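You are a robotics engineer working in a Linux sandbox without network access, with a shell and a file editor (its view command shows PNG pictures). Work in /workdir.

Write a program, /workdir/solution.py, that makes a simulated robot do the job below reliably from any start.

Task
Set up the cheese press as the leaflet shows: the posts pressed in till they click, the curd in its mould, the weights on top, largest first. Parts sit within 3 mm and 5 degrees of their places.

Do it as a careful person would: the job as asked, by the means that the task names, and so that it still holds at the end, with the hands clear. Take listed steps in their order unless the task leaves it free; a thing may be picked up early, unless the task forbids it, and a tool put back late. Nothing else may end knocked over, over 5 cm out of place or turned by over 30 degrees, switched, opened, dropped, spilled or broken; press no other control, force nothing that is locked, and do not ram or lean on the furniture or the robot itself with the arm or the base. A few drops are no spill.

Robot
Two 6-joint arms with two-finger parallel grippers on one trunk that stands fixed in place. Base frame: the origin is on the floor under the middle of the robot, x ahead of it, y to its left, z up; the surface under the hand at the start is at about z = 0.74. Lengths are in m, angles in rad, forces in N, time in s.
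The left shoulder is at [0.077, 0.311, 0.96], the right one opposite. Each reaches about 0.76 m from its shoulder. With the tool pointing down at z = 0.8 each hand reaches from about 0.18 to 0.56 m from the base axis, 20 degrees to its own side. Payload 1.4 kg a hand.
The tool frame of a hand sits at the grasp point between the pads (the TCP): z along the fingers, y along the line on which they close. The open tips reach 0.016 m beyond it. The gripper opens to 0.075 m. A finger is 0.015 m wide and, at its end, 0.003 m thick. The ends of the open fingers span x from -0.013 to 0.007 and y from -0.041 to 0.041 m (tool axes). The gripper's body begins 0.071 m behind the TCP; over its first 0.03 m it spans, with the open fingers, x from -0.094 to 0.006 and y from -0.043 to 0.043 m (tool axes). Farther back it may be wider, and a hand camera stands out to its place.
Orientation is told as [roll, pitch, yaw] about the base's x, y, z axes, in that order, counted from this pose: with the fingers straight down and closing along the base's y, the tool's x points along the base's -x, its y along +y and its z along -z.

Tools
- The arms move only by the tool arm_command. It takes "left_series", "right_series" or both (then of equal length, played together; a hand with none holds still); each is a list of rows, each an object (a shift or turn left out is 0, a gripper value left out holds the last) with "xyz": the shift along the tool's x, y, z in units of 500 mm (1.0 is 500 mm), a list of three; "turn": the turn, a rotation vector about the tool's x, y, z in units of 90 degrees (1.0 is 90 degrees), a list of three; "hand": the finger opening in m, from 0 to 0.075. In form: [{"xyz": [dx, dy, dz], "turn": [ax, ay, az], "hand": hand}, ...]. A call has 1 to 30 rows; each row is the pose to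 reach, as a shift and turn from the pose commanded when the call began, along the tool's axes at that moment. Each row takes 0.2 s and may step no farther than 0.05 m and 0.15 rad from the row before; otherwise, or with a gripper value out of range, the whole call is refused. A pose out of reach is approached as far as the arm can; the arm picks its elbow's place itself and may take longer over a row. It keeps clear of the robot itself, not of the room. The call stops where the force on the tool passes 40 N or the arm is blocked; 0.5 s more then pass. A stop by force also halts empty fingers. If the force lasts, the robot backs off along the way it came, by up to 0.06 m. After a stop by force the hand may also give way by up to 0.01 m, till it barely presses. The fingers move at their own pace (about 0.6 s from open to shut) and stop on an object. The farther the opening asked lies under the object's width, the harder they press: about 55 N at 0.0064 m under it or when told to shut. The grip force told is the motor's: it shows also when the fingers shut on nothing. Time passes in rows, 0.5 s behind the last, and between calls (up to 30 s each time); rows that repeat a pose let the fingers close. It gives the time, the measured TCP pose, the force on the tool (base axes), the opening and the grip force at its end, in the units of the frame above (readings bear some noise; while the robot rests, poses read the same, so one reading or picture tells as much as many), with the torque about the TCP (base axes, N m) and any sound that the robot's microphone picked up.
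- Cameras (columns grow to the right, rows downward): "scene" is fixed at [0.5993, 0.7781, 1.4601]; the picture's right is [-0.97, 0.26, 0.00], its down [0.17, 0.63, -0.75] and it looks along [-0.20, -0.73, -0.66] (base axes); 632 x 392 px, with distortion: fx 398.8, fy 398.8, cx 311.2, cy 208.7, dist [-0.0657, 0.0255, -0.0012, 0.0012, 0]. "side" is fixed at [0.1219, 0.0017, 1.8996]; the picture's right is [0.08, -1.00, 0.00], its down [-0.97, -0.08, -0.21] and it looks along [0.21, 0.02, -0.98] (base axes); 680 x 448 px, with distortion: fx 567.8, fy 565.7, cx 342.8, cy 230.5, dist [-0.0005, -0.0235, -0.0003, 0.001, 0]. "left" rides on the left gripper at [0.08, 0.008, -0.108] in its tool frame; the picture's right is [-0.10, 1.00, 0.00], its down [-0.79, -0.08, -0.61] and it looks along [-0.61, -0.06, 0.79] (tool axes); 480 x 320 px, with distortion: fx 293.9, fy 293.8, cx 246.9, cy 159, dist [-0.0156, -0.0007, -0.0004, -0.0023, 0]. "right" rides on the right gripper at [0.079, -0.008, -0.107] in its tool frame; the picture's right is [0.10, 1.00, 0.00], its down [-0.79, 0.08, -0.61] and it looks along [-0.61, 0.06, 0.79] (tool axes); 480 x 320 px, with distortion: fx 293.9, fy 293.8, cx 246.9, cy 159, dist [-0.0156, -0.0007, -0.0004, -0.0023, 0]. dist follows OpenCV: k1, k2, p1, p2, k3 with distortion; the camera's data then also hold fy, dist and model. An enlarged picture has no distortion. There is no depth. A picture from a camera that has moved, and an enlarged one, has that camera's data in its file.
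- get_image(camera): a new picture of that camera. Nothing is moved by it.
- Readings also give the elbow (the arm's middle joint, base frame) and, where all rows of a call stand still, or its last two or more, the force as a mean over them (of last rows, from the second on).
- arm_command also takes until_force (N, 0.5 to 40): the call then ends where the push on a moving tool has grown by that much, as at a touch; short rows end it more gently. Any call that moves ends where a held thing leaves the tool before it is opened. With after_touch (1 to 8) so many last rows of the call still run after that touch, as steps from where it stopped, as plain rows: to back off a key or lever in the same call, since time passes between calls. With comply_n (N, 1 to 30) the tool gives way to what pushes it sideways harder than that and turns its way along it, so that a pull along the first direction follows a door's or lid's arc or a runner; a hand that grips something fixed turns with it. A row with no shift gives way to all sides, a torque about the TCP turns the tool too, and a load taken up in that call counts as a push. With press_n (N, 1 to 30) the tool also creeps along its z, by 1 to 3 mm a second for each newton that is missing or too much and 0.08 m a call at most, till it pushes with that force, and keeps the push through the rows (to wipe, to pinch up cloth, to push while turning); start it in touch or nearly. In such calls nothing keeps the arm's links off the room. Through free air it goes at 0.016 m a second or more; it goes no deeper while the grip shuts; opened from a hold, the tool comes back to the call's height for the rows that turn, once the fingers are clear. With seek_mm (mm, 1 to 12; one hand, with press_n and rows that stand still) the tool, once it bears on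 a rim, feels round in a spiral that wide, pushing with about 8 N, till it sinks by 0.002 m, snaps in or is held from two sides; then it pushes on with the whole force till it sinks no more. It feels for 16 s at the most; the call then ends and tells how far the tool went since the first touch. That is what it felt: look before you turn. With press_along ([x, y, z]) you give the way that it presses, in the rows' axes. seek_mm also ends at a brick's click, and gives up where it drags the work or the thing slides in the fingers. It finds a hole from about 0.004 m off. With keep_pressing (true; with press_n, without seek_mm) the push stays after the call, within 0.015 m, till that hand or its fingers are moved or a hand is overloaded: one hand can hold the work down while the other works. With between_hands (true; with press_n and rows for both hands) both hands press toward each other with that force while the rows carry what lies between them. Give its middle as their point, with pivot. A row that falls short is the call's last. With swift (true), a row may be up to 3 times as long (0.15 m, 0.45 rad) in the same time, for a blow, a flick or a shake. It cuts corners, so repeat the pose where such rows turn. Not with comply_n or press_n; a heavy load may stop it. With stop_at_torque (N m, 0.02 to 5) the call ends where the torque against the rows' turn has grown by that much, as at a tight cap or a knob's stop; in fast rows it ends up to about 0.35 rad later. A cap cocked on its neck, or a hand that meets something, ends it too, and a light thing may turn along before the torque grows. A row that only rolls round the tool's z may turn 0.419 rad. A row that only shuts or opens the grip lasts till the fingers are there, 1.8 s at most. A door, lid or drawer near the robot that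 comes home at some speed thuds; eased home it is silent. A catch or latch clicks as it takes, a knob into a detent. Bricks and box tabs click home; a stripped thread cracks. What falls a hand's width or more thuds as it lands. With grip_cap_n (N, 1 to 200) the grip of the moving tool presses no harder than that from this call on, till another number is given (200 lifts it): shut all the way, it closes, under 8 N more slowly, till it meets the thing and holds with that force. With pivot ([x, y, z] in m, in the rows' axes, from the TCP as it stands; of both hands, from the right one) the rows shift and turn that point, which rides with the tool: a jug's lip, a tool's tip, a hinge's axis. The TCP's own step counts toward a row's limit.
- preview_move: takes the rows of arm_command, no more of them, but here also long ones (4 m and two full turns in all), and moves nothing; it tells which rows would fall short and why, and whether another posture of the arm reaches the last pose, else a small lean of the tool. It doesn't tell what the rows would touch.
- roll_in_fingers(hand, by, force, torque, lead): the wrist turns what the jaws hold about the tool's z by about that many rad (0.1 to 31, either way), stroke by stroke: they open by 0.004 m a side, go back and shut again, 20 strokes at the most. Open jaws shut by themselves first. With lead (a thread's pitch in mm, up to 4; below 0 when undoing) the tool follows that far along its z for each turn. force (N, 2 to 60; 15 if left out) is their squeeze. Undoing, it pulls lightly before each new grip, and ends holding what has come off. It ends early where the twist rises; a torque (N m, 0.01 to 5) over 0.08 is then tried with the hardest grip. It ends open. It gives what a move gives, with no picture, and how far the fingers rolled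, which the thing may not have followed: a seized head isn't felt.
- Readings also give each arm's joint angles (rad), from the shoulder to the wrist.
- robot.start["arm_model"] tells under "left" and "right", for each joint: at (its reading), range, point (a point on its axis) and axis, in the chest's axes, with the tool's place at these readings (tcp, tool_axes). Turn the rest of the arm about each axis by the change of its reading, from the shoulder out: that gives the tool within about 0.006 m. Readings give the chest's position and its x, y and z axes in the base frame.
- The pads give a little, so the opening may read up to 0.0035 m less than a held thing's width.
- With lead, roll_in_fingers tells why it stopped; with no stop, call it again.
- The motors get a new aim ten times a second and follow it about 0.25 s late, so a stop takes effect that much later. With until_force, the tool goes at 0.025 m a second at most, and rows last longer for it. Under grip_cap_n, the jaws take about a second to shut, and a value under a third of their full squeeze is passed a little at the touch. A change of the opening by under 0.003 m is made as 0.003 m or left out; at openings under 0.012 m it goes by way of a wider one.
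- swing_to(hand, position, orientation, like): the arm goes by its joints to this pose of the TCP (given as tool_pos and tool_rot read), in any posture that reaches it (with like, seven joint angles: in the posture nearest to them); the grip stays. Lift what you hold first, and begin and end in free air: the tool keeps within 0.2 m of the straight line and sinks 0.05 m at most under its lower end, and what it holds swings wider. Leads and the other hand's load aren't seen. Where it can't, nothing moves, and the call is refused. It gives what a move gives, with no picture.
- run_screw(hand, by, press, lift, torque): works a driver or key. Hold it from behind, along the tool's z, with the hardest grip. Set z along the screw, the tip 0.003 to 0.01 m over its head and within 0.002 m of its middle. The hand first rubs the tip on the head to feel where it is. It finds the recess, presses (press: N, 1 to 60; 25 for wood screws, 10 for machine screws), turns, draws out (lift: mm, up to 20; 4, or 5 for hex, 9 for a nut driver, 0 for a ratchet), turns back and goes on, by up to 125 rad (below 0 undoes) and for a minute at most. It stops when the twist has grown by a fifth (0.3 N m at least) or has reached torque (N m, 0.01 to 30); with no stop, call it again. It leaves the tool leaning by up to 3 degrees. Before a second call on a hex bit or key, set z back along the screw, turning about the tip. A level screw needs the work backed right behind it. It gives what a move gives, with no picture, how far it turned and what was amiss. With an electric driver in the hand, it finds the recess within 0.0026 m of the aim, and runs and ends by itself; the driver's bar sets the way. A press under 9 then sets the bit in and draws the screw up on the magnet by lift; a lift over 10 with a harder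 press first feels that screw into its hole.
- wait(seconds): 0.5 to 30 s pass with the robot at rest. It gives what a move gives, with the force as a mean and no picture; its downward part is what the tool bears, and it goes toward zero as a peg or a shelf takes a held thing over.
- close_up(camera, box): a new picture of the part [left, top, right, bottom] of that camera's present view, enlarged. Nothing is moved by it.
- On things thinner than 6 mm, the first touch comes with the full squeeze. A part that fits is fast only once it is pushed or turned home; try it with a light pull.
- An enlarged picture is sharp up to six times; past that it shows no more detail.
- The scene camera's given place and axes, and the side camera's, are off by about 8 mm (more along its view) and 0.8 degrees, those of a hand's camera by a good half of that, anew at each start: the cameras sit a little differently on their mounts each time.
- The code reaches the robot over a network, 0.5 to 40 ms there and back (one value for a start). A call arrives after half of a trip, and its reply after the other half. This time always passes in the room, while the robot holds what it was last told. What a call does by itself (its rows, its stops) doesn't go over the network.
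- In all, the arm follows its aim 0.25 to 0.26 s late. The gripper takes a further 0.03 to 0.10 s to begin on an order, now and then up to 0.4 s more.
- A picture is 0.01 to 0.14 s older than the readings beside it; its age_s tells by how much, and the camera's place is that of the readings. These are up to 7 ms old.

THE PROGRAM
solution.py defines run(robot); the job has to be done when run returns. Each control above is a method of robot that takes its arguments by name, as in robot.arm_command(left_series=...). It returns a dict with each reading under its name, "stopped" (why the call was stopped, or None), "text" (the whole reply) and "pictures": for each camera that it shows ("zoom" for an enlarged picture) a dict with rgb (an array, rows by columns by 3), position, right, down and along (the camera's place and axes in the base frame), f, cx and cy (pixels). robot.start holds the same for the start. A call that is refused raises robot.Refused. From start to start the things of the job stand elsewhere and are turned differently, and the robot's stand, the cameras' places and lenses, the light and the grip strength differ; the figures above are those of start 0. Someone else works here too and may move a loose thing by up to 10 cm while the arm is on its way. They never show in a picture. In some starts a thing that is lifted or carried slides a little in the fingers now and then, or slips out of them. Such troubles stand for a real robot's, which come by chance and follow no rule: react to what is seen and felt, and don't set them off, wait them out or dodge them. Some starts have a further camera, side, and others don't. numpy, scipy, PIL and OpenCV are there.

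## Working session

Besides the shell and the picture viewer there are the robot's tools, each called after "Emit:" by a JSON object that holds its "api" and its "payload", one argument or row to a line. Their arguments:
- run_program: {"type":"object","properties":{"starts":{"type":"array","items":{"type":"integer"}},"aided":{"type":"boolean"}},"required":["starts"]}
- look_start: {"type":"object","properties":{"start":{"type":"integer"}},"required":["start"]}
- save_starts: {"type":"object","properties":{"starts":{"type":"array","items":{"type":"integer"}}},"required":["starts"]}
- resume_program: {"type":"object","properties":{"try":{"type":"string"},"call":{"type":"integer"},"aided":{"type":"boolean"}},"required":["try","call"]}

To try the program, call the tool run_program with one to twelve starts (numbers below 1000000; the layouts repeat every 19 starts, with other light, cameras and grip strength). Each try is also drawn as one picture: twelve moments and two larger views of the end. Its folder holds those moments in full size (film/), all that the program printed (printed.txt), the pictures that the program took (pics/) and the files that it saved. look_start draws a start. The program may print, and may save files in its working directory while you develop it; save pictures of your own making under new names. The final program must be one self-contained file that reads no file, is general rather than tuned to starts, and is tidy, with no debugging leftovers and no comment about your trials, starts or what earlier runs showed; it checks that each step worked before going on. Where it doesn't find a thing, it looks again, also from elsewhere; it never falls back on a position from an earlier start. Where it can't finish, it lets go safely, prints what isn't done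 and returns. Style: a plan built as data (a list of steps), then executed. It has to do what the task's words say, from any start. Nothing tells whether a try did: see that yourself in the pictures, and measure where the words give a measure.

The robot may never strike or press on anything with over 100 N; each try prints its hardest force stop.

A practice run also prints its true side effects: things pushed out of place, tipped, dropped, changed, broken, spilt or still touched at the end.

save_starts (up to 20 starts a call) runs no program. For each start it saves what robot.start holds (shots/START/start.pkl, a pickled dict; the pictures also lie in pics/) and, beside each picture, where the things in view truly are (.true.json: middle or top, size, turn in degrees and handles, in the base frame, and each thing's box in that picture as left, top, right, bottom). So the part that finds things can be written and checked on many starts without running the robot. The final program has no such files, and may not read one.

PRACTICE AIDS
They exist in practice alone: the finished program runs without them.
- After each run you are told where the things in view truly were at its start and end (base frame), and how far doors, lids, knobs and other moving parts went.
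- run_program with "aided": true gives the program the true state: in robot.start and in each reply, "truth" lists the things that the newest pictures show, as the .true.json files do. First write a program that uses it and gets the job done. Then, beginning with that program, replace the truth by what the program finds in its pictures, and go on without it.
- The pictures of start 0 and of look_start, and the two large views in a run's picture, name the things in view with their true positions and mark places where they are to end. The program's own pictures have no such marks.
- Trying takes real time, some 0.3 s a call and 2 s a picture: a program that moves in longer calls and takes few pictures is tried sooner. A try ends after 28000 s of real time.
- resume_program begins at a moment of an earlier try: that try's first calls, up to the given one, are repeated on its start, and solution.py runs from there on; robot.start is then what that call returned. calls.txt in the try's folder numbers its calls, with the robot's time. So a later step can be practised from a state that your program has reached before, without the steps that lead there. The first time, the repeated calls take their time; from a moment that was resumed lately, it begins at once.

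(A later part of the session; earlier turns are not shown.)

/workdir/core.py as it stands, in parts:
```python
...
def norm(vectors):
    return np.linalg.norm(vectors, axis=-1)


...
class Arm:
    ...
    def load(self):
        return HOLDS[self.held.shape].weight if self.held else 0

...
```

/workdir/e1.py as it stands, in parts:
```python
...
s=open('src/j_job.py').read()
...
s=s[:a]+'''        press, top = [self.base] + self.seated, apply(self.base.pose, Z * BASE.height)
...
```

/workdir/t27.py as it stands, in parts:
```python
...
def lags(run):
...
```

Emit:
{"api": "run_program", "payload": {
  "starts": [158,177,153,172,167,170,163,155,160,168,162,157],
  "aided": true
}}

```text
start 158: the program ran to its end; ended at 1231 s after 911 calls; force stops 0; side effects: none; picture: runs/029_start158/film.png
truly, at the start (base frame, m): cheese press base middle [0.525, 0.01, 0.757], turned -90.0 degrees; whey dish middle [0.374, 0.139, 0.758], turned 160.0 degrees; cheese mould middle [0.53, 0.197, 0.777], turned -90.0 degrees; round of curd middle [0.53, 0.422, 0.764], turned -112.0 degrees; follower middle [0.453, 0.378, 0.762], turned -179.0 degrees; pusher block middle [0.518, 0.269, 0.765], turned 150.0 degrees; pressing plate middle [0.574, -0.262, 0.799], turned -91.0 degrees; large press weight middle [0.437, -0.256, 0.762], turned -91.0 degrees; middle press weight middle [0.348, -0.322, 0.758], turned -140.0 degrees; small press weight middle [0.439, -0.167, 0.762], turned -91.0 degrees; press post middle [0.61, 0.37, 0.818], turned -90.0 degrees; press post middle [0.61, 0.31, 0.818], turned -90.0 degrees; press post middle [0.61, 0.25, 0.818], turned -90.0 degrees; press post middle [0.61, 0.19, 0.818], turned -90.0 degrees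; right cheese board middle [0.512, -0.261, 0.744], turned -91.0 degrees; left cheese board middle [0.505, 0.28, 0.755], turned -90.0 degrees
truly, at the end (base frame, m): cheese press base middle [0.525, 0.01, 0.757], turned -90.0 degrees; whey dish middle [0.526, 0.011, 0.78], turned 159.0 degrees; cheese mould middle [0.527, 0.01, 0.801], turned -110.0 degrees; round of curd middle [0.527, 0.011, 0.795], turned -157.0 degrees; follower middle [0.526, 0.01, 0.827], turned 144.0 degrees; pusher block middle [0.527, 0.01, 0.838], turned 128.0 degrees; pressing plate middle [0.525, 0.01, 0.904], turned -90.0 degrees; large press weight middle [0.525, 0.009, 0.881], turned -69.0 degrees; middle press weight middle [0.525, 0.01, 0.908], turned -75.0 degrees; small press weight middle [0.525, 0.011, 0.934], turned -84.0 degrees; press post middle [0.473, 0.092, 0.825], turned -128.0 degrees; press post middle [0.473, -0.072, 0.825], turned -135.0 degrees; press post middle [0.577, 0.092, 0.825], turned -99.0 degrees; press post middle [0.577, -0.072, 0.825], turned -105.0 degrees; left cheese board middle [0.504, 0.28, 0.755], turned -90.0 degrees; right cheese board middle [0.512, -0.261, 0.744], turned -91.0 degrees
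the dish: it is not where it was
post 3: the right hand is held back
calls 911 real 1797 cpu 141

start 177: the program ran to its end; ended at 1074 s after 682 calls; force stops 0; side effects: cp post1 is still touched; picture: runs/029_start177/film.png
truly, at the start (base frame, m): cheese press base middle [0.525, 0.01, 0.757], turned -90.0 degrees; whey dish middle [0.374, 0.139, 0.758], turned 160.0 degrees; cheese mould middle [0.53, 0.197, 0.777], turned -90.0 degrees; round of curd middle [0.53, 0.422, 0.764], turned -112.0 degrees; follower middle [0.453, 0.378, 0.762], turned -179.0 degrees; pusher block middle [0.518, 0.269, 0.765], turned 149.0 degrees; pressing plate middle [0.574, -0.262, 0.799], turned -91.0 degrees; large press weight middle [0.437, -0.257, 0.762], turned -91.0 degrees; middle press weight middle [0.348, -0.322, 0.758], turned -140.0 degrees; small press weight middle [0.439, -0.168, 0.762], turned -91.0 degrees; press post middle [0.61, 0.37, 0.818], turned -90.0 degrees; press post middle [0.61, 0.31, 0.818], turned -90.0 degrees; press post middle [0.61, 0.25, 0.818], turned -90.0 degrees; press post middle [0.61, 0.19, 0.818], turned -90.0 degrees; left cheese board middle [0.505, 0.28, 0.755], turned -90.0 degrees; right cheese board middle [0.512, -0.261, 0.744], turned -91.0 degrees
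truly, at the end (base frame, m): cheese press base middle [0.525, 0.01, 0.757], turned -90.0 degrees; whey dish middle [0.526, 0.01, 0.78], turned 159.0 degrees; cheese mould middle [0.526, 0.01, 0.801], turned -108.0 degrees; round of curd middle [0.528, 0.01, 0.795], turned -157.0 degrees; follower middle [0.525, 0.01, 0.827], turned 137.0 degrees; pusher block middle [0.525, 0.01, 0.839], turned 126.0 degrees; pressing plate middle [0.574, -0.262, 0.799], turned -91.0 degrees; large press weight middle [0.437, -0.257, 0.762], turned -91.0 degrees; middle press weight middle [0.348, -0.322, 0.758], turned -140.0 degrees; small press weight middle [0.439, -0.168, 0.762], turned -91.0 degrees; press post middle [0.61, 0.37, 0.818], turned -90.0 degrees; press post middle [0.61, 0.312, 0.856], turned -90.0 degrees; press post middle [0.577, 0.092, 0.825], turned -104.0 degrees; press post middle [0.577, -0.072, 0.825], turned -102.0 degrees; left cheese board middle [0.504, 0.28, 0.755], turned -90.0 degrees; small yellow t-shirt middle [0.833, 0.479, 0.778], its own corners (two of the hem, then the upper outer ends) [[0.833, 0.468, 0.767], [0.847, 0.486, 0.745], [0.774, 0.502, 0.745], [0.915, 0.52, 0.747]], the middle of its top edge [0.84, 0.541, 0.745], 18% lying open
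post 1: the left hand is held back
post 3: the left hand is held back
post 3: the left hand is held back
post 3: the left hand is held back
post 3: the left hand is held back
post 3: the left hand is held back
post 3: the left hand is held back
post 3: the left hand is held back
post 3: the left hand is held back
post 3: the left hand is held back
Stopped: 9 tries have failed. Not done: put post 3 in its place; press post 3 in till it clicks; put post 4 in its place; press post 4 in till it clicks; put the plate in its place; put the large weight in its place; put the middle weight in its place; put the small weight in its place
calls 682 real 1601 cpu 123

start 153: the program ran to its end; ended at 1075 s after 777 calls; force stops 0; side effects: none; picture: runs/029_start153/film.png
truly, at the start (base frame, m): cheese press base middle [0.284, 0.072, 0.757], turned 159.0 degrees; whey dish middle [0.277, 0.272, 0.76], turned -93.0 degrees; cheese mould middle [0.381, 0.248, 0.777], turned -93.0 degrees; round of curd middle [0.48, 0.508, 0.758], turned -87.0 degrees; follower middle [0.273, 0.418, 0.762], turned -10.0 degrees; pusher block middle [0.379, 0.326, 0.765], turned -179.0 degrees; pressing plate middle [0.441, -0.311, 0.799], turned -60.0 degrees; large press weight middle [0.213, -0.237, 0.76], turned -152.0 degrees; middle press weight middle [0.245, -0.33, 0.762], turned -82.0 degrees; small press weight middle [0.276, -0.138, 0.762], turned 39.0 degrees; press post middle [0.471, 0.416, 0.818], turned -93.0 degrees; press post middle [0.467, 0.356, 0.818], turned -93.0 degrees; press post middle [0.464, 0.296, 0.818], turned -93.0 degrees; press post middle [0.46, 0.236, 0.818], turned -93.0 degrees; left cheese board middle [0.361,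 0.332, 0.755], turned -93.0 degrees; right cheese board middle [0.363, -0.215, 0.744], turned -90.0 degrees
truly, at the end (base frame, m): cheese press base middle [0.284, 0.072, 0.757], turned 159.0 degrees; whey dish middle [0.284, 0.073, 0.78], turned -127.0 degrees; cheese mould middle [0.285, 0.073, 0.801], turned -144.0 degrees; round of curd middle [0.286, 0.073, 0.795], turned -164.0 degrees; follower middle [0.284, 0.072, 0.827], turned -114.0 degrees; pusher block middle [0.283, 0.072, 0.838], turned 116.0 degrees; pressing plate middle [0.284, 0.074, 0.904], turned -21.0 degrees; large press weight middle [0.283, 0.073, 0.881], turned 150.0 degrees; middle press weight middle [0.284, 0.073, 0.908], turned 66.0 degrees; small press weight middle [0.283, 0.073, 0.934], turned 37.0 degrees; press post middle [0.226, 0.15, 0.825], turned -143.0 degrees; press post middle [0.189, 0.053, 0.825], turned -103.0 degrees; press post middle [0.379, 0.091, 0.825], turned -126.0 degrees; press post middle [0.342, -0.006, 0.825], turned -130.0 degrees; left cheese board middle [0.361, 0.332, 0.755], turned -93.0 degrees; right cheese board middle [0.363, -0.215, 0.744], turned -90.0 degrees
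the pusher: it is not where it was
calls 777 real 1562 cpu 147

start 172: the program ran to its end; ended at 1057 s after 726 calls; force stops 0; side effects: none; picture: runs/029_start172/film.png
truly, at the start (base frame, m): cheese press base middle [0.284, 0.072, 0.757], turned 159.0 degrees; whey dish middle [0.277, 0.272, 0.76], turned -93.0 degrees; cheese mould middle [0.381, 0.248, 0.777], turned -93.0 degrees; round of curd middle [0.48, 0.508, 0.758], turned -87.0 degrees; follower middle [0.273, 0.418, 0.762], turned -10.0 degrees; pusher block middle [0.379, 0.326, 0.765], turned -179.0 degrees; pressing plate middle [0.441, -0.311, 0.799], turned -60.0 degrees; large press weight middle [0.213, -0.237, 0.76], turned -152.0 degrees; middle press weight middle [0.245, -0.33, 0.762], turned -82.0 degrees; small press weight middle [0.276, -0.138, 0.762], turned 39.0 degrees; press post middle [0.471, 0.416, 0.818], turned -93.0 degrees; press post middle [0.467, 0.356, 0.818], turned -93.0 degrees; press post middle [0.464, 0.296, 0.818], turned -93.0 degrees; press post middle [0.46, 0.236, 0.818], turned -93.0 degrees; right cheese board middle [0.363, -0.215, 0.744], turned -90.0 degrees; left cheese board middle [0.361, 0.332, 0.755], turned -93.0 degrees
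truly, at the end (base frame, m): cheese press base middle [0.284, 0.072, 0.757], turned 159.0 degrees; whey dish middle [0.284, 0.073, 0.78], turned -134.0 degrees; cheese mould middle [0.284, 0.073, 0.801], turned -141.0 degrees; round of curd middle [0.286, 0.073, 0.795], turned -162.0 degrees; follower middle [0.284, 0.073, 0.827], turned -113.0 degrees; pusher block middle [0.284, 0.072, 0.838], turned 136.0 degrees; pressing plate middle [0.285, 0.074, 0.904], turned -21.0 degrees; large press weight middle [0.285, 0.073, 0.881], turned 25.0 degrees; middle press weight middle [0.284, 0.073, 0.908], turned 71.0 degrees; small press weight middle [0.284, 0.073, 0.934], turned 41.0 degrees; press post middle [0.226, 0.15, 0.825], turned -143.0 degrees; press post middle [0.189, 0.053, 0.825], turned -103.0 degrees; press post middle [0.379, 0.091, 0.825], turned -129.0 degrees; press post middle [0.342, -0.006, 0.825], turned -133.0 degrees; left cheese board middle [0.361, 0.332, 0.755], turned -93.0 degrees; right cheese board middle [0.363, -0.215, 0.744], turned -90.0 degrees
calls 726 real 1581 cpu 153

start 167: the program ran to its end; ended at 1035 s after 769 calls; force stops 0; side effects: none; picture: runs/029_start167/film.png
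truly, at the start (base frame, m): cheese press base middle [0.433, 0.111, 0.757], turned 164.0 degrees; whey dish middle [0.326, 0.316, 0.76], turned 61.0 degrees; cheese mould middle [0.486, 0.347, 0.777], turned 64.0 degrees; round of curd middle [0.566, 0.557, 0.758], turned 176.0 degrees; follower middle [0.38, 0.455, 0.762], turned -90.0 degrees; pusher block middle [0.439, 0.457, 0.765], turned 2.0 degrees; pressing plate middle [0.518, -0.173, 0.799], turned -93.0 degrees; large press weight middle [0.381, -0.163, 0.762], turned -93.0 degrees; middle press weight middle [0.305, -0.271, 0.761], turned 39.0 degrees; small press weight middle [0.393, -0.088, 0.762], turned -5.0 degrees; press post middle [0.56, 0.47, 0.818], turned -90.0 degrees; press post middle [0.56, 0.41, 0.818], turned -90.0 degrees; press post middle [0.56, 0.35, 0.818], turned -90.0 degrees; press post middle [0.56, 0.29, 0.818], turned -90.0 degrees; left cheese board middle [0.455, 0.38, 0.755], turned -90.0 degrees; right cheese board middle [0.456, -0.17, 0.744], turned -93.0 degrees
truly, at the end (base frame, m): cheese press base middle [0.433, 0.111, 0.757], turned 164.0 degrees; whey dish middle [0.434, 0.111, 0.78], turned 29.0 degrees; cheese mould middle [0.434, 0.112, 0.801], turned 17.0 degrees; round of curd middle [0.434, 0.113, 0.795], turned 130.0 degrees; follower middle [0.433, 0.111, 0.827], turned -144.0 degrees; pusher block middle [0.433, 0.111, 0.838], turned -48.0 degrees; pressing plate middle [0.434, 0.113, 0.904], turned -16.0 degrees; large press weight middle [0.433, 0.113, 0.881], turned -72.0 degrees; middle press weight middle [0.434, 0.112, 0.908], turned 155.0 degrees; small press weight middle [0.435, 0.112, 0.934], turned 8.0 degrees; press post middle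 [0.369, 0.184, 0.825], turned -128.0 degrees; press post middle [0.34, 0.085, 0.825], turned -145.0 degrees; press post middle [0.526, 0.138, 0.825], turned -110.0 degrees; press post middle [0.497, 0.038, 0.825], turned -122.0 degrees; left cheese board middle [0.455, 0.38, 0.755], turned -90.0 degrees; right cheese board middle [0.456, -0.17, 0.744], turned -93.0 degrees
calls 769 real 1595 cpu 146

start 170: the program ran to its end; ended at 1142 s after 828 calls; force stops 0; side effects: none; picture: runs/029_start170/film.png
truly, at the start (base frame, m): cheese press base middle [0.465, 0.008, 0.757], turned -82.0 degrees; whey dish middle [0.375, 0.215, 0.76], turned -90.0 degrees; cheese mould middle [0.488, 0.198, 0.777], turned 83.0 degrees; round of curd middle [0.516, 0.45, 0.758], turned 71.0 degrees; follower middle [0.344, 0.344, 0.762], turned -122.0 degrees; pusher block middle [0.48, 0.285, 0.765], turned -90.0 degrees; pressing plate middle [0.584, -0.324, 0.799], turned 15.0 degrees; large press weight middle [0.305, -0.269, 0.76], turned -3.0 degrees; middle press weight middle [0.364, -0.375, 0.762], turned 121.0 degrees; small press weight middle [0.375, -0.167, 0.762], turned -87.0 degrees; press post middle [0.56, 0.37, 0.818], turned -90.0 degrees; press post middle [0.56, 0.31, 0.818], turned -90.0 degrees; press post middle [0.56, 0.25, 0.818], turned -90.0 degrees; press post middle [0.56, 0.19, 0.818], turned -90.0 degrees; left cheese board middle [0.455, 0.28, 0.755], turned -90.0 degrees; right cheese board middle [0.455, -0.255, 0.744], turned -87.0 degrees
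truly, at the end (base frame, m): cheese press base middle [0.465, 0.008, 0.757], turned -82.0 degrees; whey dish middle [0.465, 0.007, 0.78], turned -165.0 degrees; cheese mould middle [0.466, 0.007, 0.801], turned 46.0 degrees; round of curd middle [0.467, 0.006, 0.795], turned 12.0 degrees; follower middle [0.465, 0.008, 0.827], turned -166.0 degrees; pusher block middle [0.466, 0.008, 0.838], turned -127.0 degrees; pressing plate middle [0.466, 0.009, 0.904], turned 98.0 degrees; large press weight middle [0.466, 0.008, 0.881], turned -19.0 degrees; middle press weight middle [0.467, 0.009, 0.908], turned 174.0 degrees; small press weight middle [0.466, 0.01, 0.934], turned -71.0 degrees; press post middle [0.402, 0.081, 0.825], turned -129.0 degrees; press post middle [0.505, 0.097, 0.825], turned -113.0 degrees; press post middle [0.426, -0.081, 0.825], turned -128.0 degrees; press post middle [0.528, -0.066, 0.825], turned -105.0 degrees; left cheese board middle [0.455, 0.28, 0.755], turned -90.0 degrees; right cheese board middle [0.455, -0.255, 0.744], turned -87.0 degrees
post 4: the left hand is held back
post 4: the left hand is held back
calls 828 real 1683 cpu 137

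start 163: the program ran to its end; ended at 1113 s after 799 calls; force stops 0; side effects: none; picture: runs/029_start163/film.png
truly, at the start (base frame, m): cheese press base middle [0.456, 0.015, 0.757], turned 102.0 degrees; whey dish middle [0.353, 0.205, 0.76], turned -91.0 degrees; cheese mould middle [0.496, 0.212, 0.777], turned -40.0 degrees; round of curd middle [0.553, 0.458, 0.758], turned 102.0 degrees; follower middle [0.425, 0.361, 0.762], turned -110.0 degrees; pusher block middle [0.317, 0.39, 0.765], turned 89.0 degrees; pressing plate middle [0.567, -0.35, 0.799], turned -111.0 degrees; large press weight middle [0.373, -0.283, 0.762], turned 81.0 degrees; middle press weight middle [0.308, -0.395, 0.759], turned 73.0 degrees; small press weight middle [0.387, -0.167, 0.762], turned -94.0 degrees; press post middle [0.56, 0.37, 0.818], turned -90.0 degrees; press post middle [0.56, 0.31, 0.818], turned -90.0 degrees; press post middle [0.56, 0.25, 0.818], turned -90.0 degrees; press post middle [0.56, 0.19, 0.818], turned -90.0 degrees; left cheese board middle [0.455, 0.28, 0.755], turned -90.0 degrees; right cheese board middle [0.456, -0.264, 0.744], turned -94.0 degrees
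truly, at the end (base frame, m): cheese press base middle [0.456, 0.015, 0.757], turned 102.0 degrees; whey dish middle [0.456, 0.016, 0.78], turned -139.0 degrees; cheese mould middle [0.456, 0.015, 0.801], turned -78.0 degrees; round of curd middle [0.458, 0.015, 0.795], turned 48.0 degrees; follower middle [0.456, 0.016, 0.827], turned -152.0 degrees; pusher block middle [0.457, 0.016, 0.838], turned 18.0 degrees; pressing plate middle [0.456, 0.015, 0.904], turned -78.0 degrees; large press weight middle [0.457, 0.016, 0.881], turned 117.0 degrees; middle press weight middle [0.456, 0.015, 0.908], turned -173.0 degrees; small press weight middle [0.456, 0.015, 0.934], turned -75.0 degrees; press post middle [0.388, 0.085, 0.825], turned -132.0 degrees; press post middle [0.49, 0.106, 0.825], turned -118.0 degrees; press post middle [0.422, -0.076, 0.825], turned -130.0 degrees; press post middle [0.524, -0.055, 0.825], turned -108.0 degrees; left cheese board middle [0.455, 0.28, 0.755], turned -90.0 degrees; right cheese board middle [0.456, -0.264, 0.744], turned -94.0 degrees
the curd: it is not where it was
calls 799 real 1668 cpu 154

start 155: the program ran to its end; ended at 1068 s after 784 calls; force stops 0; side effects: none; picture: runs/029_start155/film.png
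truly, at the start (base frame, m): cheese press base middle [0.359, -0.107, 0.757], turned -119.0 degrees; whey dish middle [0.325, 0.115, 0.76], turned -90.0 degrees; cheese mould middle [0.43, 0.097, 0.777], turned -90.0 degrees; round of curd middle [0.49, 0.322, 0.764], turned 174.0 degrees; follower middle [0.322, 0.287, 0.762], turned 14.0 degrees; pusher block middle [0.413, 0.188, 0.765], turned 149.0 degrees; pressing plate middle [0.468, -0.383, 0.799], turned -91.0 degrees; large press weight middle [0.245, -0.432, 0.758], turned 71.0 degrees; middle press weight middle [0.329, -0.47, 0.762], turned -91.0 degrees; small press weight middle [0.333, -0.288, 0.762], turned -91.0 degrees; press post middle [0.51, 0.27, 0.818], turned -90.0 degrees; press post middle [0.51, 0.21, 0.818], turned -90.0 degrees; press post middle [0.51, 0.15, 0.818], turned -90.0 degrees; press post middle [0.51, 0.09, 0.818], turned -90.0 degrees; right cheese board middle [0.406, -0.382, 0.744], turned -91.0 degrees; left cheese board middle [0.405, 0.18, 0.755], turned -90.0 degrees
truly, at the end (base frame, m): cheese press base middle [0.359, -0.107, 0.757], turned -119.0 degrees; whey dish middle [0.358, -0.108, 0.78], turned -43.0 degrees; cheese mould middle [0.359, -0.107, 0.801], turned -121.0 degrees; round of curd middle [0.36, -0.106, 0.795], turned 56.0 degrees; follower middle [0.359, -0.106, 0.827], turned -14.0 degrees; pusher block middle [0.359, -0.106, 0.838], turned 105.0 degrees; pressing plate middle [0.36, -0.107, 0.904], turned -119.0 degrees; large press weight middle [0.359, -0.106, 0.881], turned 14.0 degrees; middle press weight middle [0.359, -0.107, 0.908], turned -26.0 degrees; small press weight middle [0.359, -0.107, 0.934], turned -52.0 degrees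; press post middle [0.353, -0.01, 0.825], turned -134.0 degrees; press post middle [0.274, -0.153, 0.825], turned -142.0 degrees; press post middle [0.444, -0.06, 0.825], turned -114.0 degrees; press post middle [0.365, -0.204, 0.825], turned -142.0 degrees; right cheese board middle [0.406, -0.382, 0.744], turned -91.0 degrees; left cheese board middle [0.405, 0.18, 0.755], turned -90.0 degrees
calls 784 real 1626 cpu 149

start 160: the program ran to its end; ended at 1109 s after 810 calls; force stops 0; side effects: cp post3 is still touched; picture: runs/029_start160/film.png
truly, at the start (base frame, m): cheese press base middle [0.411, 0.008, 0.757], turned 88.0 degrees; whey dish middle [0.347, 0.212, 0.76], turned -5.0 degrees; cheese mould middle [0.48, 0.197, 0.777], turned -90.0 degrees; round of curd middle [0.508, 0.418, 0.764], turned 19.0 degrees; follower middle [0.422, 0.381, 0.762], turned 115.0 degrees; pusher block middle [0.303, 0.418, 0.761], turned -49.0 degrees; pressing plate middle [0.562, -0.335, 0.799], turned -152.0 degrees; large press weight middle [0.383, -0.26, 0.762], turned -92.0 degrees; middle press weight middle [0.318, -0.362, 0.762], turned 31.0 degrees; small press weight middle [0.374, -0.183, 0.762], turned 138.0 degrees; press post middle [0.56, 0.37, 0.818], turned -90.0 degrees; press post middle [0.56, 0.31, 0.818], turned -90.0 degrees; press post middle [0.56, 0.25, 0.818], turned -90.0 degrees; press post middle [0.56, 0.19, 0.818], turned -90.0 degrees; right cheese board middle [0.458, -0.265, 0.744], turned -92.0 degrees; left cheese board middle [0.455, 0.28, 0.755], turned -90.0 degrees
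truly, at the end (base frame, m): cheese press base middle [0.411, 0.007, 0.757], turned 88.0 degrees; whey dish middle [0.411, 0.006, 0.78], turned -30.0 degrees; cheese mould middle [0.412, 0.007, 0.801], turned -136.0 degrees; round of curd middle [0.411, 0.007, 0.795], turned -36.0 degrees; follower middle [0.412, 0.007, 0.827], turned 52.0 degrees; pusher block middle [0.413, 0.008, 0.839], turned -155.0 degrees; pressing plate middle [0.562, -0.335, 0.799], turned -152.0 degrees; large press weight middle [0.383, -0.26, 0.762], turned -92.0 degrees; middle press weight middle [0.318, -0.362, 0.762], turned 31.0 degrees; small press weight middle [0.374, -0.183, 0.762], turned 138.0 degrees; press post middle [0.56, 0.37, 0.818], turned -90.0 degrees; press post middle [0.56, 0.31, 0.818], turned -90.0 degrees; press post middle [0.56, 0.25, 0.818], turned -90.0 degrees; press post middle [0.562, 0.181, 0.841], turned -93.0 degrees; left cheese board middle [0.455, 0.28, 0.755], turned -90.0 degrees; cheese press leaflet middle [0.764, 0.066, 0.873], turned -98.0 degrees
the mould: it is not where it was
post 1: it is caught on the way down
post 1: the left hand is held back
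post 1: the left hand is held back
post 1: the left hand is held back
post 1: the left hand is held back
post 1: it is caught on the way down
post 1: the left hand is held back
post 1: the left hand is held back
post 1: the left hand is held back
Stopped: 9 tries have failed. Not done: put post 1 in its place; press post 1 in till it clicks; put post 2 in its place; press post 2 in till it clicks; put post 3 in its place; press post 3 in till it clicks; put post 4 in its place; press post 4 in till it clicks; put the plate in its place; put the large weight in its place; put the middle weight in its place; put the small weight in its place
calls 810 real 1710 cpu 129

start 168: the program ran to its end; ended at 1057 s after 746 calls; force stops 0; side effects: none; picture: runs/029_start168/film.png
truly, at the start (base frame, m): cheese press base middle [0.307, 0.114, 0.757], turned -148.0 degrees; whey dish middle [0.275, 0.315, 0.76], turned -90.0 degrees; cheese mould middle [0.38, 0.297, 0.777], turned -90.0 degrees; round of curd middle [0.38, 0.522, 0.764], turned 128.0 degrees; follower middle [0.288, 0.498, 0.762], turned 8.0 degrees; pusher block middle [0.198, 0.417, 0.761], turned -97.0 degrees; pressing plate middle [0.399, -0.26, 0.799], turned -2.0 degrees; large press weight middle [0.262, -0.166, 0.762], turned -95.0 degrees; middle press weight middle [0.203, -0.271, 0.762], turned 72.0 degrees; small press weight middle [0.27, -0.078, 0.762], turned -95.0 degrees; press post middle [0.46, 0.47, 0.818], turned -90.0 degrees; press post middle [0.46, 0.41, 0.818], turned -90.0 degrees; press post middle [0.46, 0.35, 0.818], turned -90.0 degrees; press post middle [0.46, 0.29, 0.818], turned -90.0 degrees; left cheese board middle [0.355, 0.38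, 0.755], turned -90.0 degrees; right cheese board middle [0.336, -0.176, 0.744], turned -95.0 degrees
truly, at the end (base frame, m): cheese press base middle [0.307, 0.114, 0.757], turned -148.0 degrees; whey dish middle [0.308, 0.114, 0.78], turned -128.0 degrees; cheese mould middle [0.307, 0.114, 0.801], turned -137.0 degrees; round of curd middle [0.307, 0.114, 0.795], turned 46.0 degrees; follower middle [0.307, 0.115, 0.827], turned -80.0 degrees; pusher block middle [0.306, 0.114, 0.838], turned -146.0 degrees; pressing plate middle [0.307, 0.116, 0.904], turned 32.0 degrees; large press weight middle [0.307, 0.115, 0.881], turned -106.0 degrees; middle press weight middle [0.307, 0.116, 0.908], turned 14.0 degrees; small press weight middle [0.307, 0.116, 0.934], turned -112.0 degrees; press post middle [0.21, 0.115, 0.825], turned -126.0 degrees; press post middle [0.35, 0.202, 0.825], turned -119.0 degrees; press post middle [0.265, 0.027, 0.825], turned -150.0 degrees; press post middle [0.404, 0.113, 0.825], turned -122.0 degrees; left cheese board middle [0.355, 0.38, 0.755], turned -90.0 degrees; right cheese board middle [0.336, -0.176, 0.744], turned -95.0 degrees
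calls 746 real 1668 cpu 152

start 162: the program ran to its end; ended at 1032 s after 761 calls; force stops 0; side effects: none; picture: runs/029_start162/film.png
truly, at the start (base frame, m): cheese press base middle [0.437, 0.054, 0.757], turned 152.0 degrees; whey dish middle [0.346, 0.27, 0.76], turned 110.0 degrees; cheese mould middle [0.453, 0.271, 0.777], turned -176.0 degrees; round of curd middle [0.546, 0.511, 0.758], turned -68.0 degrees; follower middle [0.337, 0.416, 0.762], turned 12.0 degrees; pusher block middle [0.48, 0.335, 0.765], turned -90.0 degrees; pressing plate middle [0.56, -0.284, 0.799], turned 63.0 degrees; large press weight middle [0.341, -0.224, 0.762], turned 17.0 degrees; middle press weight middle [0.32, -0.311, 0.762], turned -35.0 degrees; small press weight middle [0.384, -0.143, 0.762], turned -102.0 degrees; press post middle [0.56, 0.42, 0.818], turned -90.0 degrees; press post middle [0.56, 0.36, 0.818], turned -90.0 degrees; press post middle [0.56, 0.3, 0.818], turned -90.0 degrees; press post middle [0.56, 0.24, 0.818], turned -90.0 degrees; right cheese board middle [0.455, -0.21, 0.744], turned -90.0 degrees; left cheese board middle [0.455, 0.33, 0.755], turned -90.0 degrees
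truly, at the end (base frame, m): cheese press base middle [0.437, 0.054, 0.757], turned 152.0 degrees; whey dish middle [0.438, 0.053, 0.78], turned 89.0 degrees; cheese mould middle [0.439, 0.053, 0.801], turned 145.0 degrees; round of curd middle [0.44, 0.054, 0.795], turned -120.0 degrees; follower middle [0.439, 0.053, 0.827], turned -38.0 degrees; pressing plate middle [0.438, 0.055, 0.904], turned 152.0 degrees; large press weight middle [0.438, 0.055, 0.881], turned 42.0 degrees; middle press weight middle [0.438, 0.055, 0.908], turned 42.0 degrees; small press weight middle [0.439, 0.054, 0.934], turned -89.0 degrees; press post middle [0.389, 0.138, 0.825], turned -123.0 degrees; press post middle [0.341, 0.046, 0.825], turned -133.0 degrees; press post middle [0.534, 0.062, 0.825], turned -110.0 degrees; press post middle [0.486, -0.03, 0.825], turned -125.0 degrees; left cheese board middle [0.455, 0.33, 0.755], turned -90.0 degrees; right cheese board middle [0.455, -0.21, 0.744], turned -90.0 degrees
the mould: it is not where it was
the mould: it is not where it was
calls 761 real 1497 cpu 131

start 157: the program ran to its end; ended at 1035 s after 783 calls; force stops 0; side effects: none; picture: runs/029_start157/film.png
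truly, at the start (base frame, m): cheese press base middle [0.44, 0.047, 0.757], turned -107.0 degrees; whey dish middle [0.425, 0.258, 0.76], turned -90.0 degrees; cheese mould middle [0.53, 0.24, 0.777], turned -90.0 degrees; round of curd middle [0.576, 0.495, 0.758], turned 1.0 degrees; follower middle [0.395, 0.406, 0.762], turned 23.0 degrees; pusher block middle [0.531, 0.328, 0.765], turned -90.0 degrees; pressing plate middle [0.568, -0.229, 0.799], turned -84.0 degrees; large press weight middle [0.45, -0.231, 0.762], turned -72.0 degrees; middle press weight middle [0.347, -0.292, 0.758], turned 154.0 degrees; small press weight middle [0.423, -0.151, 0.762], turned -84.0 degrees; press post middle [0.611, 0.413, 0.818], turned -90.0 degrees; press post middle [0.611, 0.353, 0.818], turned -90.0 degrees; press post middle [0.611, 0.293, 0.818], turned -90.0 degrees; press post middle [0.61, 0.233, 0.818], turned -90.0 degrees; left cheese board middle [0.506, 0.323, 0.755], turned -90.0 degrees; right cheese board middle [0.507, -0.235, 0.744], turned -84.0 degrees
truly, at the end (base frame, m): cheese press base middle [0.441, 0.047, 0.757], turned -107.0 degrees; whey dish middle [0.441, 0.046, 0.78], turned -79.0 degrees; cheese mould middle [0.441, 0.046, 0.801], turned -122.0 degrees; round of curd middle [0.442, 0.046, 0.795], turned -51.0 degrees; follower middle [0.441, 0.047, 0.827], turned -23.0 degrees; pusher block middle [0.441, 0.048, 0.838], turned -129.0 degrees; pressing plate middle [0.442, 0.047, 0.904], turned -107.0 degrees; large press weight middle [0.441, 0.048, 0.881], turned -43.0 degrees; middle press weight middle [0.442, 0.048, 0.908], turned 152.0 degrees; small press weight middle [0.441, 0.048, 0.934], turned -71.0 degrees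; press post middle [0.415, 0.141, 0.825], turned -128.0 degrees; press post middle [0.367, -0.016, 0.825], turned -151.0 degrees; press post middle [0.514, 0.11, 0.825], turned -115.0 degrees; press post middle [0.466, -0.047, 0.825], turned -122.0 degrees; left cheese board middle [0.505, 0.323, 0.755], turned -90.0 degrees; right cheese board middle [0.507, -0.235, 0.744], turned -84.0 degrees
calls 783 real 1560 cpu 135
```

```bash
cd /workdir; for d in runs/029_*; do cp solution.py $d/sol.py; done; grep -A32 "Put post 3" runs/029_start177/notes.txt | cut -c1-170; echo; grep -A60 "Put post 1" runs/029_start160/notes.txt | cut -c1-170; cat t22.py
```

```text
#558 ===== Put post 3
#560 spot q 0.76 [0.4 2.8 0. ] lean 0.0 z 749.8
#560 grasp left score 0.85 tilt 35 h 68
#563 spot q 0.82 [ 1.5 -0.3 -0.3] lean 0.0 z 749.5
#569 spot q 0.84 [ 1.3 -0.3  0.2] lean 0.0 z 749.7
#570 closed 12.9 mm 57.2 N
#571 trouble the left hand is held back
#576 base [-0.4  0.7  0.   0.   0.   1.8]
#581 meas 48/53 37/41 53/53 74/78 62/78 26/30 hand [-0.1 -0.4 -1.9] off [-12.4   7.3  30.6] lean 3.8
#585 trouble the left hand is held back
#591 base [-0.6  0.6 -0.  -0.   0.   3.3]
#596 grip q 0.72 [10.1 -0.3 17.6  0.  -0.  -0.1] open 12.9
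#596 meas 41/53 30/36 35/56 104/107 51/70 12/13 hand [-2.3  0.6 -3.4] off [-12.1   6.3   4.6] lean 3.1
#597 trouble the left hand is held back
#603 base [-0.3  0.3  0.  -0.   0.   1.7]
#608 grip q 0.61 [ 4.2  0.1  2.8 -0.1  0.6  0.1] open 12.9
#608 meas 39/59 36/53 35/35 109/109 70/81 4/5 hand [0.7 1.  3.6] off [-9.1  6.6 29.1] lean 2.8
#610 trouble the left hand is held back
#616 base [ 0.3  0.1  0.  -0.   0.   1. ]
#620 trouble the left hand is held back
#624 base [ 0.5  0.   0.  -0.   0.   1.8]
#629 grip q 0.65 [-0.4 -0.  -0.1  0.1 -1.3 -0.1] open 12.9
#629 meas 45/66 38/57 36/36 101/103 72/83 53/72 hand [-0.1 -1.3  0.8] off [-8.3  4.7 29.4] lean 1.5
#630 trouble the left hand is held back
#635 base [ 0.2  0.5  0.  -0.   0.   1.1]
#641 grip q 0.65 [ 0.4 -0.1 -0.1  0.1  0.9 -0.1] open 12.9
#641 meas 47/65 34/56 37/37 123/123 73/83 45/62 hand [-0.7  0.1 -0.4] off [-11.    7.5  27.5] lean 4.0
#642 trouble the left hand is held back
#647 base [-0.3  1.1  0.  -0.   0.   3.3]
#652 grip q 0.66 [-0.6  0.2  0.4 -0.2 -0.8  0.1] open 12.9
#652 meas 44/65 36/57 38/38 107/110 71/83 21/27 hand [1.5 0.7 0.6] off [-9.1  6.4 27. ] lean 1.8
#653 trouble the left hand is held back
#658 base [-0.2  0.8  0.   0.   0.   3.2]

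#364 ===== Put post 1
#367 spot q 0.75 [ 0.8  0.7 -0.3] lean 0.0 z 751.5
#367 grasp left score 0.89 tilt 35 h 80
#370 spot q 0.85 [-0.5 -2.4 -0.4] lean 0.0 z 751.1
#374 spot q 0.84 [-1.1  0.9 -0.5] lean 0.0 z 750.6
#376 closed 13.0 mm 52.9 N
#383 meas 50/56 38/40 5/5 145/150 hand [ 1.3  0.7 -0.8] off [ 3.4 -1.1 46.4] lean 1.5
#385 settled [ 0.2 -0.4  1.3]
#387 meas 32/33 38/44 23/24 144/151 hand [ 1.7  2.5 -1.9] off [ 2.1  2.1 19.4] lean 1.0
#391 settled [-0.4 -0.3  0.8]
#393 meas 38/42 35/43 22/24 147/152 hand [ 0.4  0.9 -1.3] off [ 0.6  1.1 20.1] lean 0.1
#397 settled [-0.3  0.1 -1.3]
#399 meas 43/48 34/43 25/29 147/155 hand [ 0.1  0.3 -1.2] off [ 0.4  0.3 22.6] lean 0.2
#403 caught [ 0.8 -1.3 15. ] [0.7 0.4 5.1]
#405 settled [ 0.2  0.6 -1.4]
#407 meas 45/49 34/43 24/28 147/155 hand [ 0.6  0.  -0.7] off [-0.2 -0.  23.7] lean 0.3
#411 caught [ 1.4 -1.6 14.9] [-2.8  4.3  3.9]
#418 settled [ 0.7 -0.4  1.2]
#420 meas 44/47 33/44 25/25 146/153 hand [ 0.1 -0.4  0.3] off [-1.2  0.2 22.1] lean 0.3
#421 settled [-0.1 -0.5 -0.3]
#423 meas 43/49 34/43 24/27 146/154 hand [-0.5 -0.9 -0.4] off [-0.5 -0.3 22.4] lean 0.2
#427 caught [ 3.7 -2.1 15.3] [ 0.5 -1.4  4.6]
#431 settled [ 0.2  0.1 -0.1]
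#433 meas 46/50 33/43 21/26 146/154 hand [ 0.3 -0.4 -0.2] off [-0.2 -0.2 22.6] lean 0.3
#437 caught [ 1.5 -1.6 15.4] [ 1.2 -1.1  3.7]
#437 trouble it is caught on the way down
#442 base [-0.5 -0.   0.  -0.   0.   1.4]
#447 meas 56/58 33/42 12/13 153/155 hand [ 1.   1.8 -1.1] off [ 1.   7.2 42.5] lean 1.8
#450 settled [-0.4  0.2 -0.7]
#452 meas 41/43 36/45 21/21 150/155 hand [ 0.8  1.7 -0.6] off [ 2.2  0.7 22.2] lean 1.0
#459 settled [0.8 0.6 0.4]
#461 meas 46/46 39/45 21/23 148/154 hand [ 0.9  1.2 -0.5] off [-0.   0.9 21.7] lean 0.3
#465 caught [ 1.1 -0.8 13.5] [ 2.2 -1.3  3.9]
#467 settled [0.4 0.4 1.1]
#469 meas 47/47 37/45 20/23 146/152 hand [-0.7 -0.3 -0.7] off [-1.4 -0.5 20.7] lean 0.4
#472 settled [-0.  -0.3 -0.4]
#474 meas 47/50 38/45 20/26 148/155 hand [-0.6 -1.  -0. ] off [-0.5 -0.8 22.8] lean 0.1
#481 trouble the left hand is held back
#486 base [-0.4 -0.6  0.  -0.  -0.   2.4]
#491 meas 55/57 31/41 16/16 151/156 hand [ 0.9 -0.4  0.8] off [-1.7  6.8 39.8] lean 2.3
#494 settled [ 0.5 -0.3  0.7]
#496 meas 53/58 35/43 27/33 149/155 hand [ 0.5 -1.2  0.9] off [ 0.3 -1.2 22.7] lean 0.8
#499 settled [-0.5  0.2 -0.1]
#501 meas 55/58 35/45 27/34 147/154 hand [-0.4 -0.6 -0.3] off [-0.1 -0.6 22.5] lean 0.1
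#505 caught [ 1.3 -0.7 14.2] [ 1.5 -0.3  4.5]
#509 settled [-0.5  0.3 -0.7]
#511 meas 54/58 36/45 27/34 146/153 hand [-0.7 -0.2 -1.2] off [-0.6 -0.1 22.3] lean 0.4
#515 caught [ 2.8 -2.5 14. ] [ 0.5 -0.7  3.5]
#521 settled [ 0.2 -0.2  0.1]
#523 meas 55/58 35/45 26/33 146/154 hand [-0.1 -0.4  0.1] off [-0.3 -0.1 22.6] lean 0.4
#527 caught [ 1.  -1.1 14.2] [0.  0.5 2.6]
#533 settled [ 0.6  0.3 -0. ]
#535 meas 56/58 35/45 29/36 146/154 hand [ 0.1  0.2 -0.6] off [-0.4 -0.2 21.9] lean 0.4
#541 trouble the left hand is held back
#546 base [ 0.3 -1.6  0.  -0.   0.  -0.3]
#551 meas 56/58 35/43 13/15 148/150 hand [2.7 2.  1.8] off [ 1.6  7.9 39.7] lean 1.2
#554 settled [-0.4  0.3 -0.5]
#556 meas 55/58 36/46 28/34 144/148 hand [-2.1 -1.8 -0.6] off [-2.  -2.3 22.6] lean 0.3
#561 settled [ 0.3 -0.3  0.5]
#563 meas 55/58 37/46 28/34 146/148 hand [-0.8 -1.  -0.2] off [-1.5 -0.5 22.2] lean 0.5
#569 settled [ 0.5 -0.3  1.3]
"""t22.py RUN name from to : readings and truth of a thing over calls"""
import pickle,sys,numpy as np
np.set_printoptions(precision=1,suppress=True,linewidth=200)
d=pickle.load(open('runs/%s/log.pkl'%sys.argv[1],'rb'));name=sys.argv[2]
for i in range(int(sys.argv[3]),int(sys.argv[4])+1):
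    n,kw,r=d['calls'][i-1];s='left' if 'left_series' in kw else 'right' if 'right_series' in kw else None
    tr=[(np.round(np.array(t['centre'])*1e3).astype(int).tolist(),t['tilt']) for t in r.get('truth') or [] if name in t['name']]
    if s: print(i,s[0],len(kw[s+'_series']),np.array(r[s+'_tool_pos'])*1e3,np.degrees(r[s+'_tool_rot']),'w %.1f f %.1f'%(r[s+'_gripper_width']*1e3,r[s+'_finger_force']),'F',np.array(r[s+'_force']),tr if len(tr)<2 else '',r.get('heard') or '',(r['stopped'] or '')[:60])
    else: print(i,'pic',kw.get('camera'),tr if len(tr)<2 else '')
```

```bash
cd /workdir; cat > t33.py <<'E'
"""t33.py RUN from to x y: readings, and the truth of the post nearest to the tool"""
import pickle,sys,numpy as np
from t27 import lags
np.set_printoptions(precision=1,suppress=True,linewidth=200)
d=pickle.load(open('runs/%s/log.pkl'%sys.argv[1],'rb'));L={e['i']:e for e in lags('runs/'+sys.argv[1])}
for i in range(int(sys.argv[2]),int(sys.argv[3])+1):
    n,kw,r=d['calls'][i-1];s='left' if 'left_series' in kw else 'right' if 'right_series' in kw else None
    if s: last=np.array(r[s+'_tool_pos']) if r[s+'_finger_force']>1 or 'last' not in dir() else last;print(i,s[0],len(kw[s+'_series']),np.array(r[s+'_tool_pos'])*1e3,np.degrees(r[s+'_tool_rot']),'w %.1f'%(r[s+'_gripper_width']*1e3),'F',np.array(r[s+'_force']),'lag',L[i]['xyz']*1e3,r.get('heard') or '',(r['stopped'] or '')[:60])
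    else:
        P=sorted([t for t in r.get('truth') or [] if 'post' in t['name']],key=lambda t:np.linalg.norm(np.array(t['centre'])-last))[:1]
        print(i,'pic',kw.get('camera'),[(np.array(t['centre'])*1e3,t['tilt']) for t in P+[t for t in r.get('truth') or [] if 'base' in t['name']]])
E
export OMP_NUM_THREADS=1; python t33.py 029_start160 394 412;python t33.py 029_start160 472 482; python t33.py 029_start177 566 586; cat v2.py
```

```text
394 l 3 [450.6 -84.9 866.8] [ -6.6 -36.7 -40. ] w 13.0 F [ 2.6 -1.3 -1.7] lag [ 0.2 -3.   5.4]  
395 l 3 [450.9 -84.7 868.6] [ -6.7 -36.6 -40. ] w 13.0 F [ 3.5 -4.  -0.9] lag [ 1.3 -3.   5.6]  
396 l 3 [452.1 -85.8 870.8] [ -6.6 -36.9 -40. ] w 13.0 F [ 1.9 -1.  -1.1] lag [ 1.3 -1.7  3.5]  
397 l 3 [452.6 -85.  869.9] [ -6.6 -36.8 -39.9] w 13.0 F [ 1.  -0.5 -0.5] lag [ 1.  -1.8  2.6]  
398 pic left [(array([456., -81., 851.]), 0), (array([411.,   8., 757.]), 0)]
399 pic right [(array([456., -81., 851.]), 0), (array([411.,   8., 757.]), 0)]
400 l 3 [452.5 -85.4 868.6] [ -6.6 -36.9 -39.9] w 13.0 F [ 0.3 -0.5  0.3] lag [ 0.8 -2.5  1.3]  
401 l 3 [452.7 -86.3 865.3] [ -6.6 -37.2 -39.9] w 13.0 F [ 0.7 -0.4 -0.5] lag [ 0.3 -1.6 -0.8]  
402 l 3 [452.5 -86.1 862.9] [ -6.6 -37.2 -40. ] w 13.0 F [ 0.9 -1.2  3. ] lag [-0.6 -0.8 -3.7]  
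403 l 3 [452.1 -85.8 862.7] [ -6.7 -37.7 -39.9] w 13.0 F [0.7 0.4 5.1] lag [-0.8 -0.4 -8.7]  
404 l 3 [452.6 -85.6 872. ] [ -6.6 -37.  -40. ] w 13.0 F [-3.   2.4 -0.6] lag [ 0.7 -1.8  1.7]  
405 l 3 [451.9 -85.4 870.8] [ -6.6 -37.  -40. ] w 13.0 F [ 0.6 -0.4 -0.1] lag [ 1.  -1.1  0.7]  
406 pic left [(array([456., -81., 852.]), 0), (array([411.,   8., 757.]), 0)]
407 pic right [(array([456., -81., 852.]), 0), (array([411.,   8., 757.]), 0)]
408 l 3 [451.8 -85.9 867.7] [ -6.6 -37.  -40. ] w 13.0 F [-0.9 -0.5  0.7] lag [ 0.5 -1.4 -0.2]  
409 l 3 [451.8 -85.5 862.9] [ -6.6 -37.1 -40. ] w 13.0 F [-0.7  1.4  0.5] lag [ 0.7 -1.7  0.1]  
410 l 3 [452.8 -86.7 862.5] [ -6.6 -37.5 -40. ] w 13.0 F [1.  0.2 1.8] lag [-0.4 -0.9 -4.6]  
411 l 3 [451.6 -86.5 861.8] [ -6.7 -38.1 -39.9] w 13.0 F [-2.8  4.3  3.9] lag [ -0.9  -0.3 -10.4]  
412 l 3 [450.3 -84.4 867.3] [ -6.6 -37.1 -40. ] w 13.0 F [-1.4  1.9 -1.9] lag [ 2.5 -3.   5.9]  
472 l 3 [450.6 -89.4 872.8] [ -7.2 -38.  -39.5] w 13.0 F [ 1.  -0.9 -0.5] lag [ 1.4 -2.6  9. ]  
473 pic left [(array([454., -86., 854.]), 0), (array([411.,   8., 757.]), 0)]
474 pic right [(array([454., -86., 854.]), 0), (array([411.,   8., 757.]), 0)]
475 l 3 [451.4 -88.9 872.4] [ -7.2 -38.1 -39.4] w 13.0 F [ 4.9 -3.9 -0.2] lag [ 1.3 -2.1  5. ]  
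476 l 3 [451.1 -88.7 868.3] [ -7.2 -38.3 -39.4] w 13.0 F [ 1.1 -0.9 -1.1] lag [ 1.3 -2.   4.2]  
477 l 3 [451.2 -88.6 866.1] [ -7.3 -38.6 -39.3] w 13.0 F [0.  0.1 0. ] lag [ 0.8 -1.5  0.7]  
478 l 3 [451.2 -88.6 862.9] [ -7.3 -38.5 -39.3] w 13.0 F [0.  0.3 1.4] lag [ 0.7 -1.3 -1.4]  
479 l 3 [451.  -88.5 862.4] [ -7.3 -38.5 -39.3] w 13.0 F [0.9 0.1 6.2] lag [ 0.6 -1.1 -2.9]  
480 l 3 [451.4 -88.4 861.9] [ -7.3 -38.6 -39.3] w 13.0 F [-2.1  0.9  2.9] lag [  0.2  -0.9 -12.4]  
481 l 3 [454.  -91.8 862. ] [ -7.4 -40.  -39.2] w 13.0 F [ 0.3 -0.2  8.3] lag [ -2.8   1.6 -21.1]  
482 l 7 [451.  -87.8 909.8] [ -7.4 -38.3 -39.3] w 13.0 F [-4.7  3.2 -3. ] lag [ 3.2 -1.9 11.8]  
566 l 3 [609.4 309.3 836. ] [  2.  -33.4  -1.8] w 31.9 F [ 0.1 -0.4  1. ] lag [ 7.4 -1.  14.8]  
567 l 4 [611.  309.4 817.8] [  2.  -34.   -1.8] w 31.9 F [ 0.1 -0.3  1.5] lag [ 6.5 -1.1  7.9]  
568 l 3 [610.6 310.1 815.8] [  2.  -34.   -1.7] w 31.9 F [-3.1  0.   1.6] lag [ 6.4 -1.9  8.3]  
569 pic left [(array([610., 310., 818.]), 0), (array([525.,  10., 757.]), 0)]
570 l 4 [610.8 310.2 814.8] [  1.7 -34.2  -1.6] w 12.9 F [ 0.5 -0.8  0.9] lag [ 5.8 -2.1  8.6]  
571 l 6 [606.8 310.6 855.2] [  1.6 -32.4  -1.5] w 12.9 F [-0.2 -0.1 -2.5] lag [10.2 -2.  22.8]  
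572 l 6 [600.6 312.  899.8] [  2.4 -29.2  -2.1] w 12.9 F [-2.4 -0.6 -1.5] lag [ 6.1  0.1 16. ]  
573 r 4 [ 242.2 -421.9  979.4] [  0.3   2.8 -37.2] w 37.8 F [ 0.1 -0.1 -0.3] lag [-2.1 -0.1  0.4]  
574 l 17 [234.1 430.2 985.6] [ 3.6  2.3 33.5] w 12.9 F [ 1.5  0.3 -0.8] lag [-0.9 -1.6 -4.1]  
575 r 15 [399.5 -91.9 930.9] [  2.4 -23.1  29.5] w 37.8 F [-0.3  0.2  0.7] lag [ 0.8  0.8 -2.5]  
576 pic right [(array([237., 432., 985.]), 36), (array([525.,  10., 757.]), 0)]
577 r 15 [ 240.8 -419.3  978.7] [  0.3   2.9 -37.4] w 37.8 F [-1.6  1.5 -1.8] lag [-2.8 -0.   1.4]  
578 l 29 [465.5 -68.2 855.1] [ -0.4 -31.9 -45.8] w 12.9 F [ 0.1 -0.8  0.2] lag [ 7.4 -4.6 11.4]  
579 r 19 [ 418.  -236.4  875.4] [  5.6 -39.4  62.3] w 37.8 F [ 3.  -1.1  1.2] lag [-1.4 -0.2 -1.9]  
580 pic left [(array([465., -66., 856.]), 3), (array([525.,  10., 757.]), 0)]
581 pic right [(array([465., -66., 856.]), 3), (array([525.,  10., 757.]), 0)]
582 l 4 [468.5 -71.8 843.2] [ -0.2 -33.4 -46. ] w 12.9 F [ 0.4 -1.1  4. ] lag [ 4.6 -2.4  3.2]  
583 l 3 [469.5 -72.8 843. ] [  0.4 -34.1 -46.5] w 12.9 F [-5.7  6.   0.6] lag [ 8.2 -3.6  6.3]  
584 l 3 [473.1 -74.3 840. ] [  1.  -34.8 -46.7] w 12.9 F [0.7 0.2 0.3] lag [ 7.8 -3.  12.4]  
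585 l 3 [473.3 -73.5 840.6] [  0.9 -34.7 -46.6] w 12.9 F [-1.   0.4 -0.7] lag [ 7.9 -3.8 17.1]  
586 l 6 [467.  -68.1 878.9] [  0.1 -31.4 -46.2] w 12.9 F [ 0.2 -0.7 -1.8] lag [ 7.4 -4.5 22.5]  
"""v2.py RUN calls cols scale : raw pictures of calls"""
import sys
from dev import *
d=load('runs/'+sys.argv[1]);ims=[];L=[]
for c in eval(sys.argv[2]):
    n,kw,r=d['calls'][c-1]
    if n=='close_up': ims.append(picture(r)['rgb']);L.append(f"{c} {kw['camera']}")
sheet(ims,int(sys.argv[3]),labels=L,scale=float(sys.argv[4]))
```

```bash
cd /workdir; cat v1.py; ls v | head
```

```text
from replay import *
from dev import sheet
import sys
run=sys.argv[1];calls=eval(sys.argv[2]);sc=float(sys.argv[3]) if len(sys.argv)>3 else 1
m,F,r=record(run,run+'/sol.py',max(calls)+1,min(calls))
ims=[];lab=[]
for c in calls:
    fs=[f for f in F if f['call']==c]
    f=fs[-1] if fs[-1]['who']=='measure' else max(fs,key=lambda f:f['q'][0])
    for i in range(len(f['views'])): ims.append(paint(m,f,i,sc));lab.append(f"{c} {f['who']} {f['q'][0]:.2f}")
sheet(ims,2,labels=lab)
a.png
b.png
c.png
layouts.txt
scene_0.png
scene_12.png
scene_18.png
scene_6.png
side_0.png
side_12.png
```

```bash
cd /workdir; time OMP_NUM_THREADS=1 python v1.py runs/029_start160 '[383,399]' 1.6
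```

```text
the mould: it is not where it was
real	1m28.078s
user	1m28.369s
sys	0m1.110s
```

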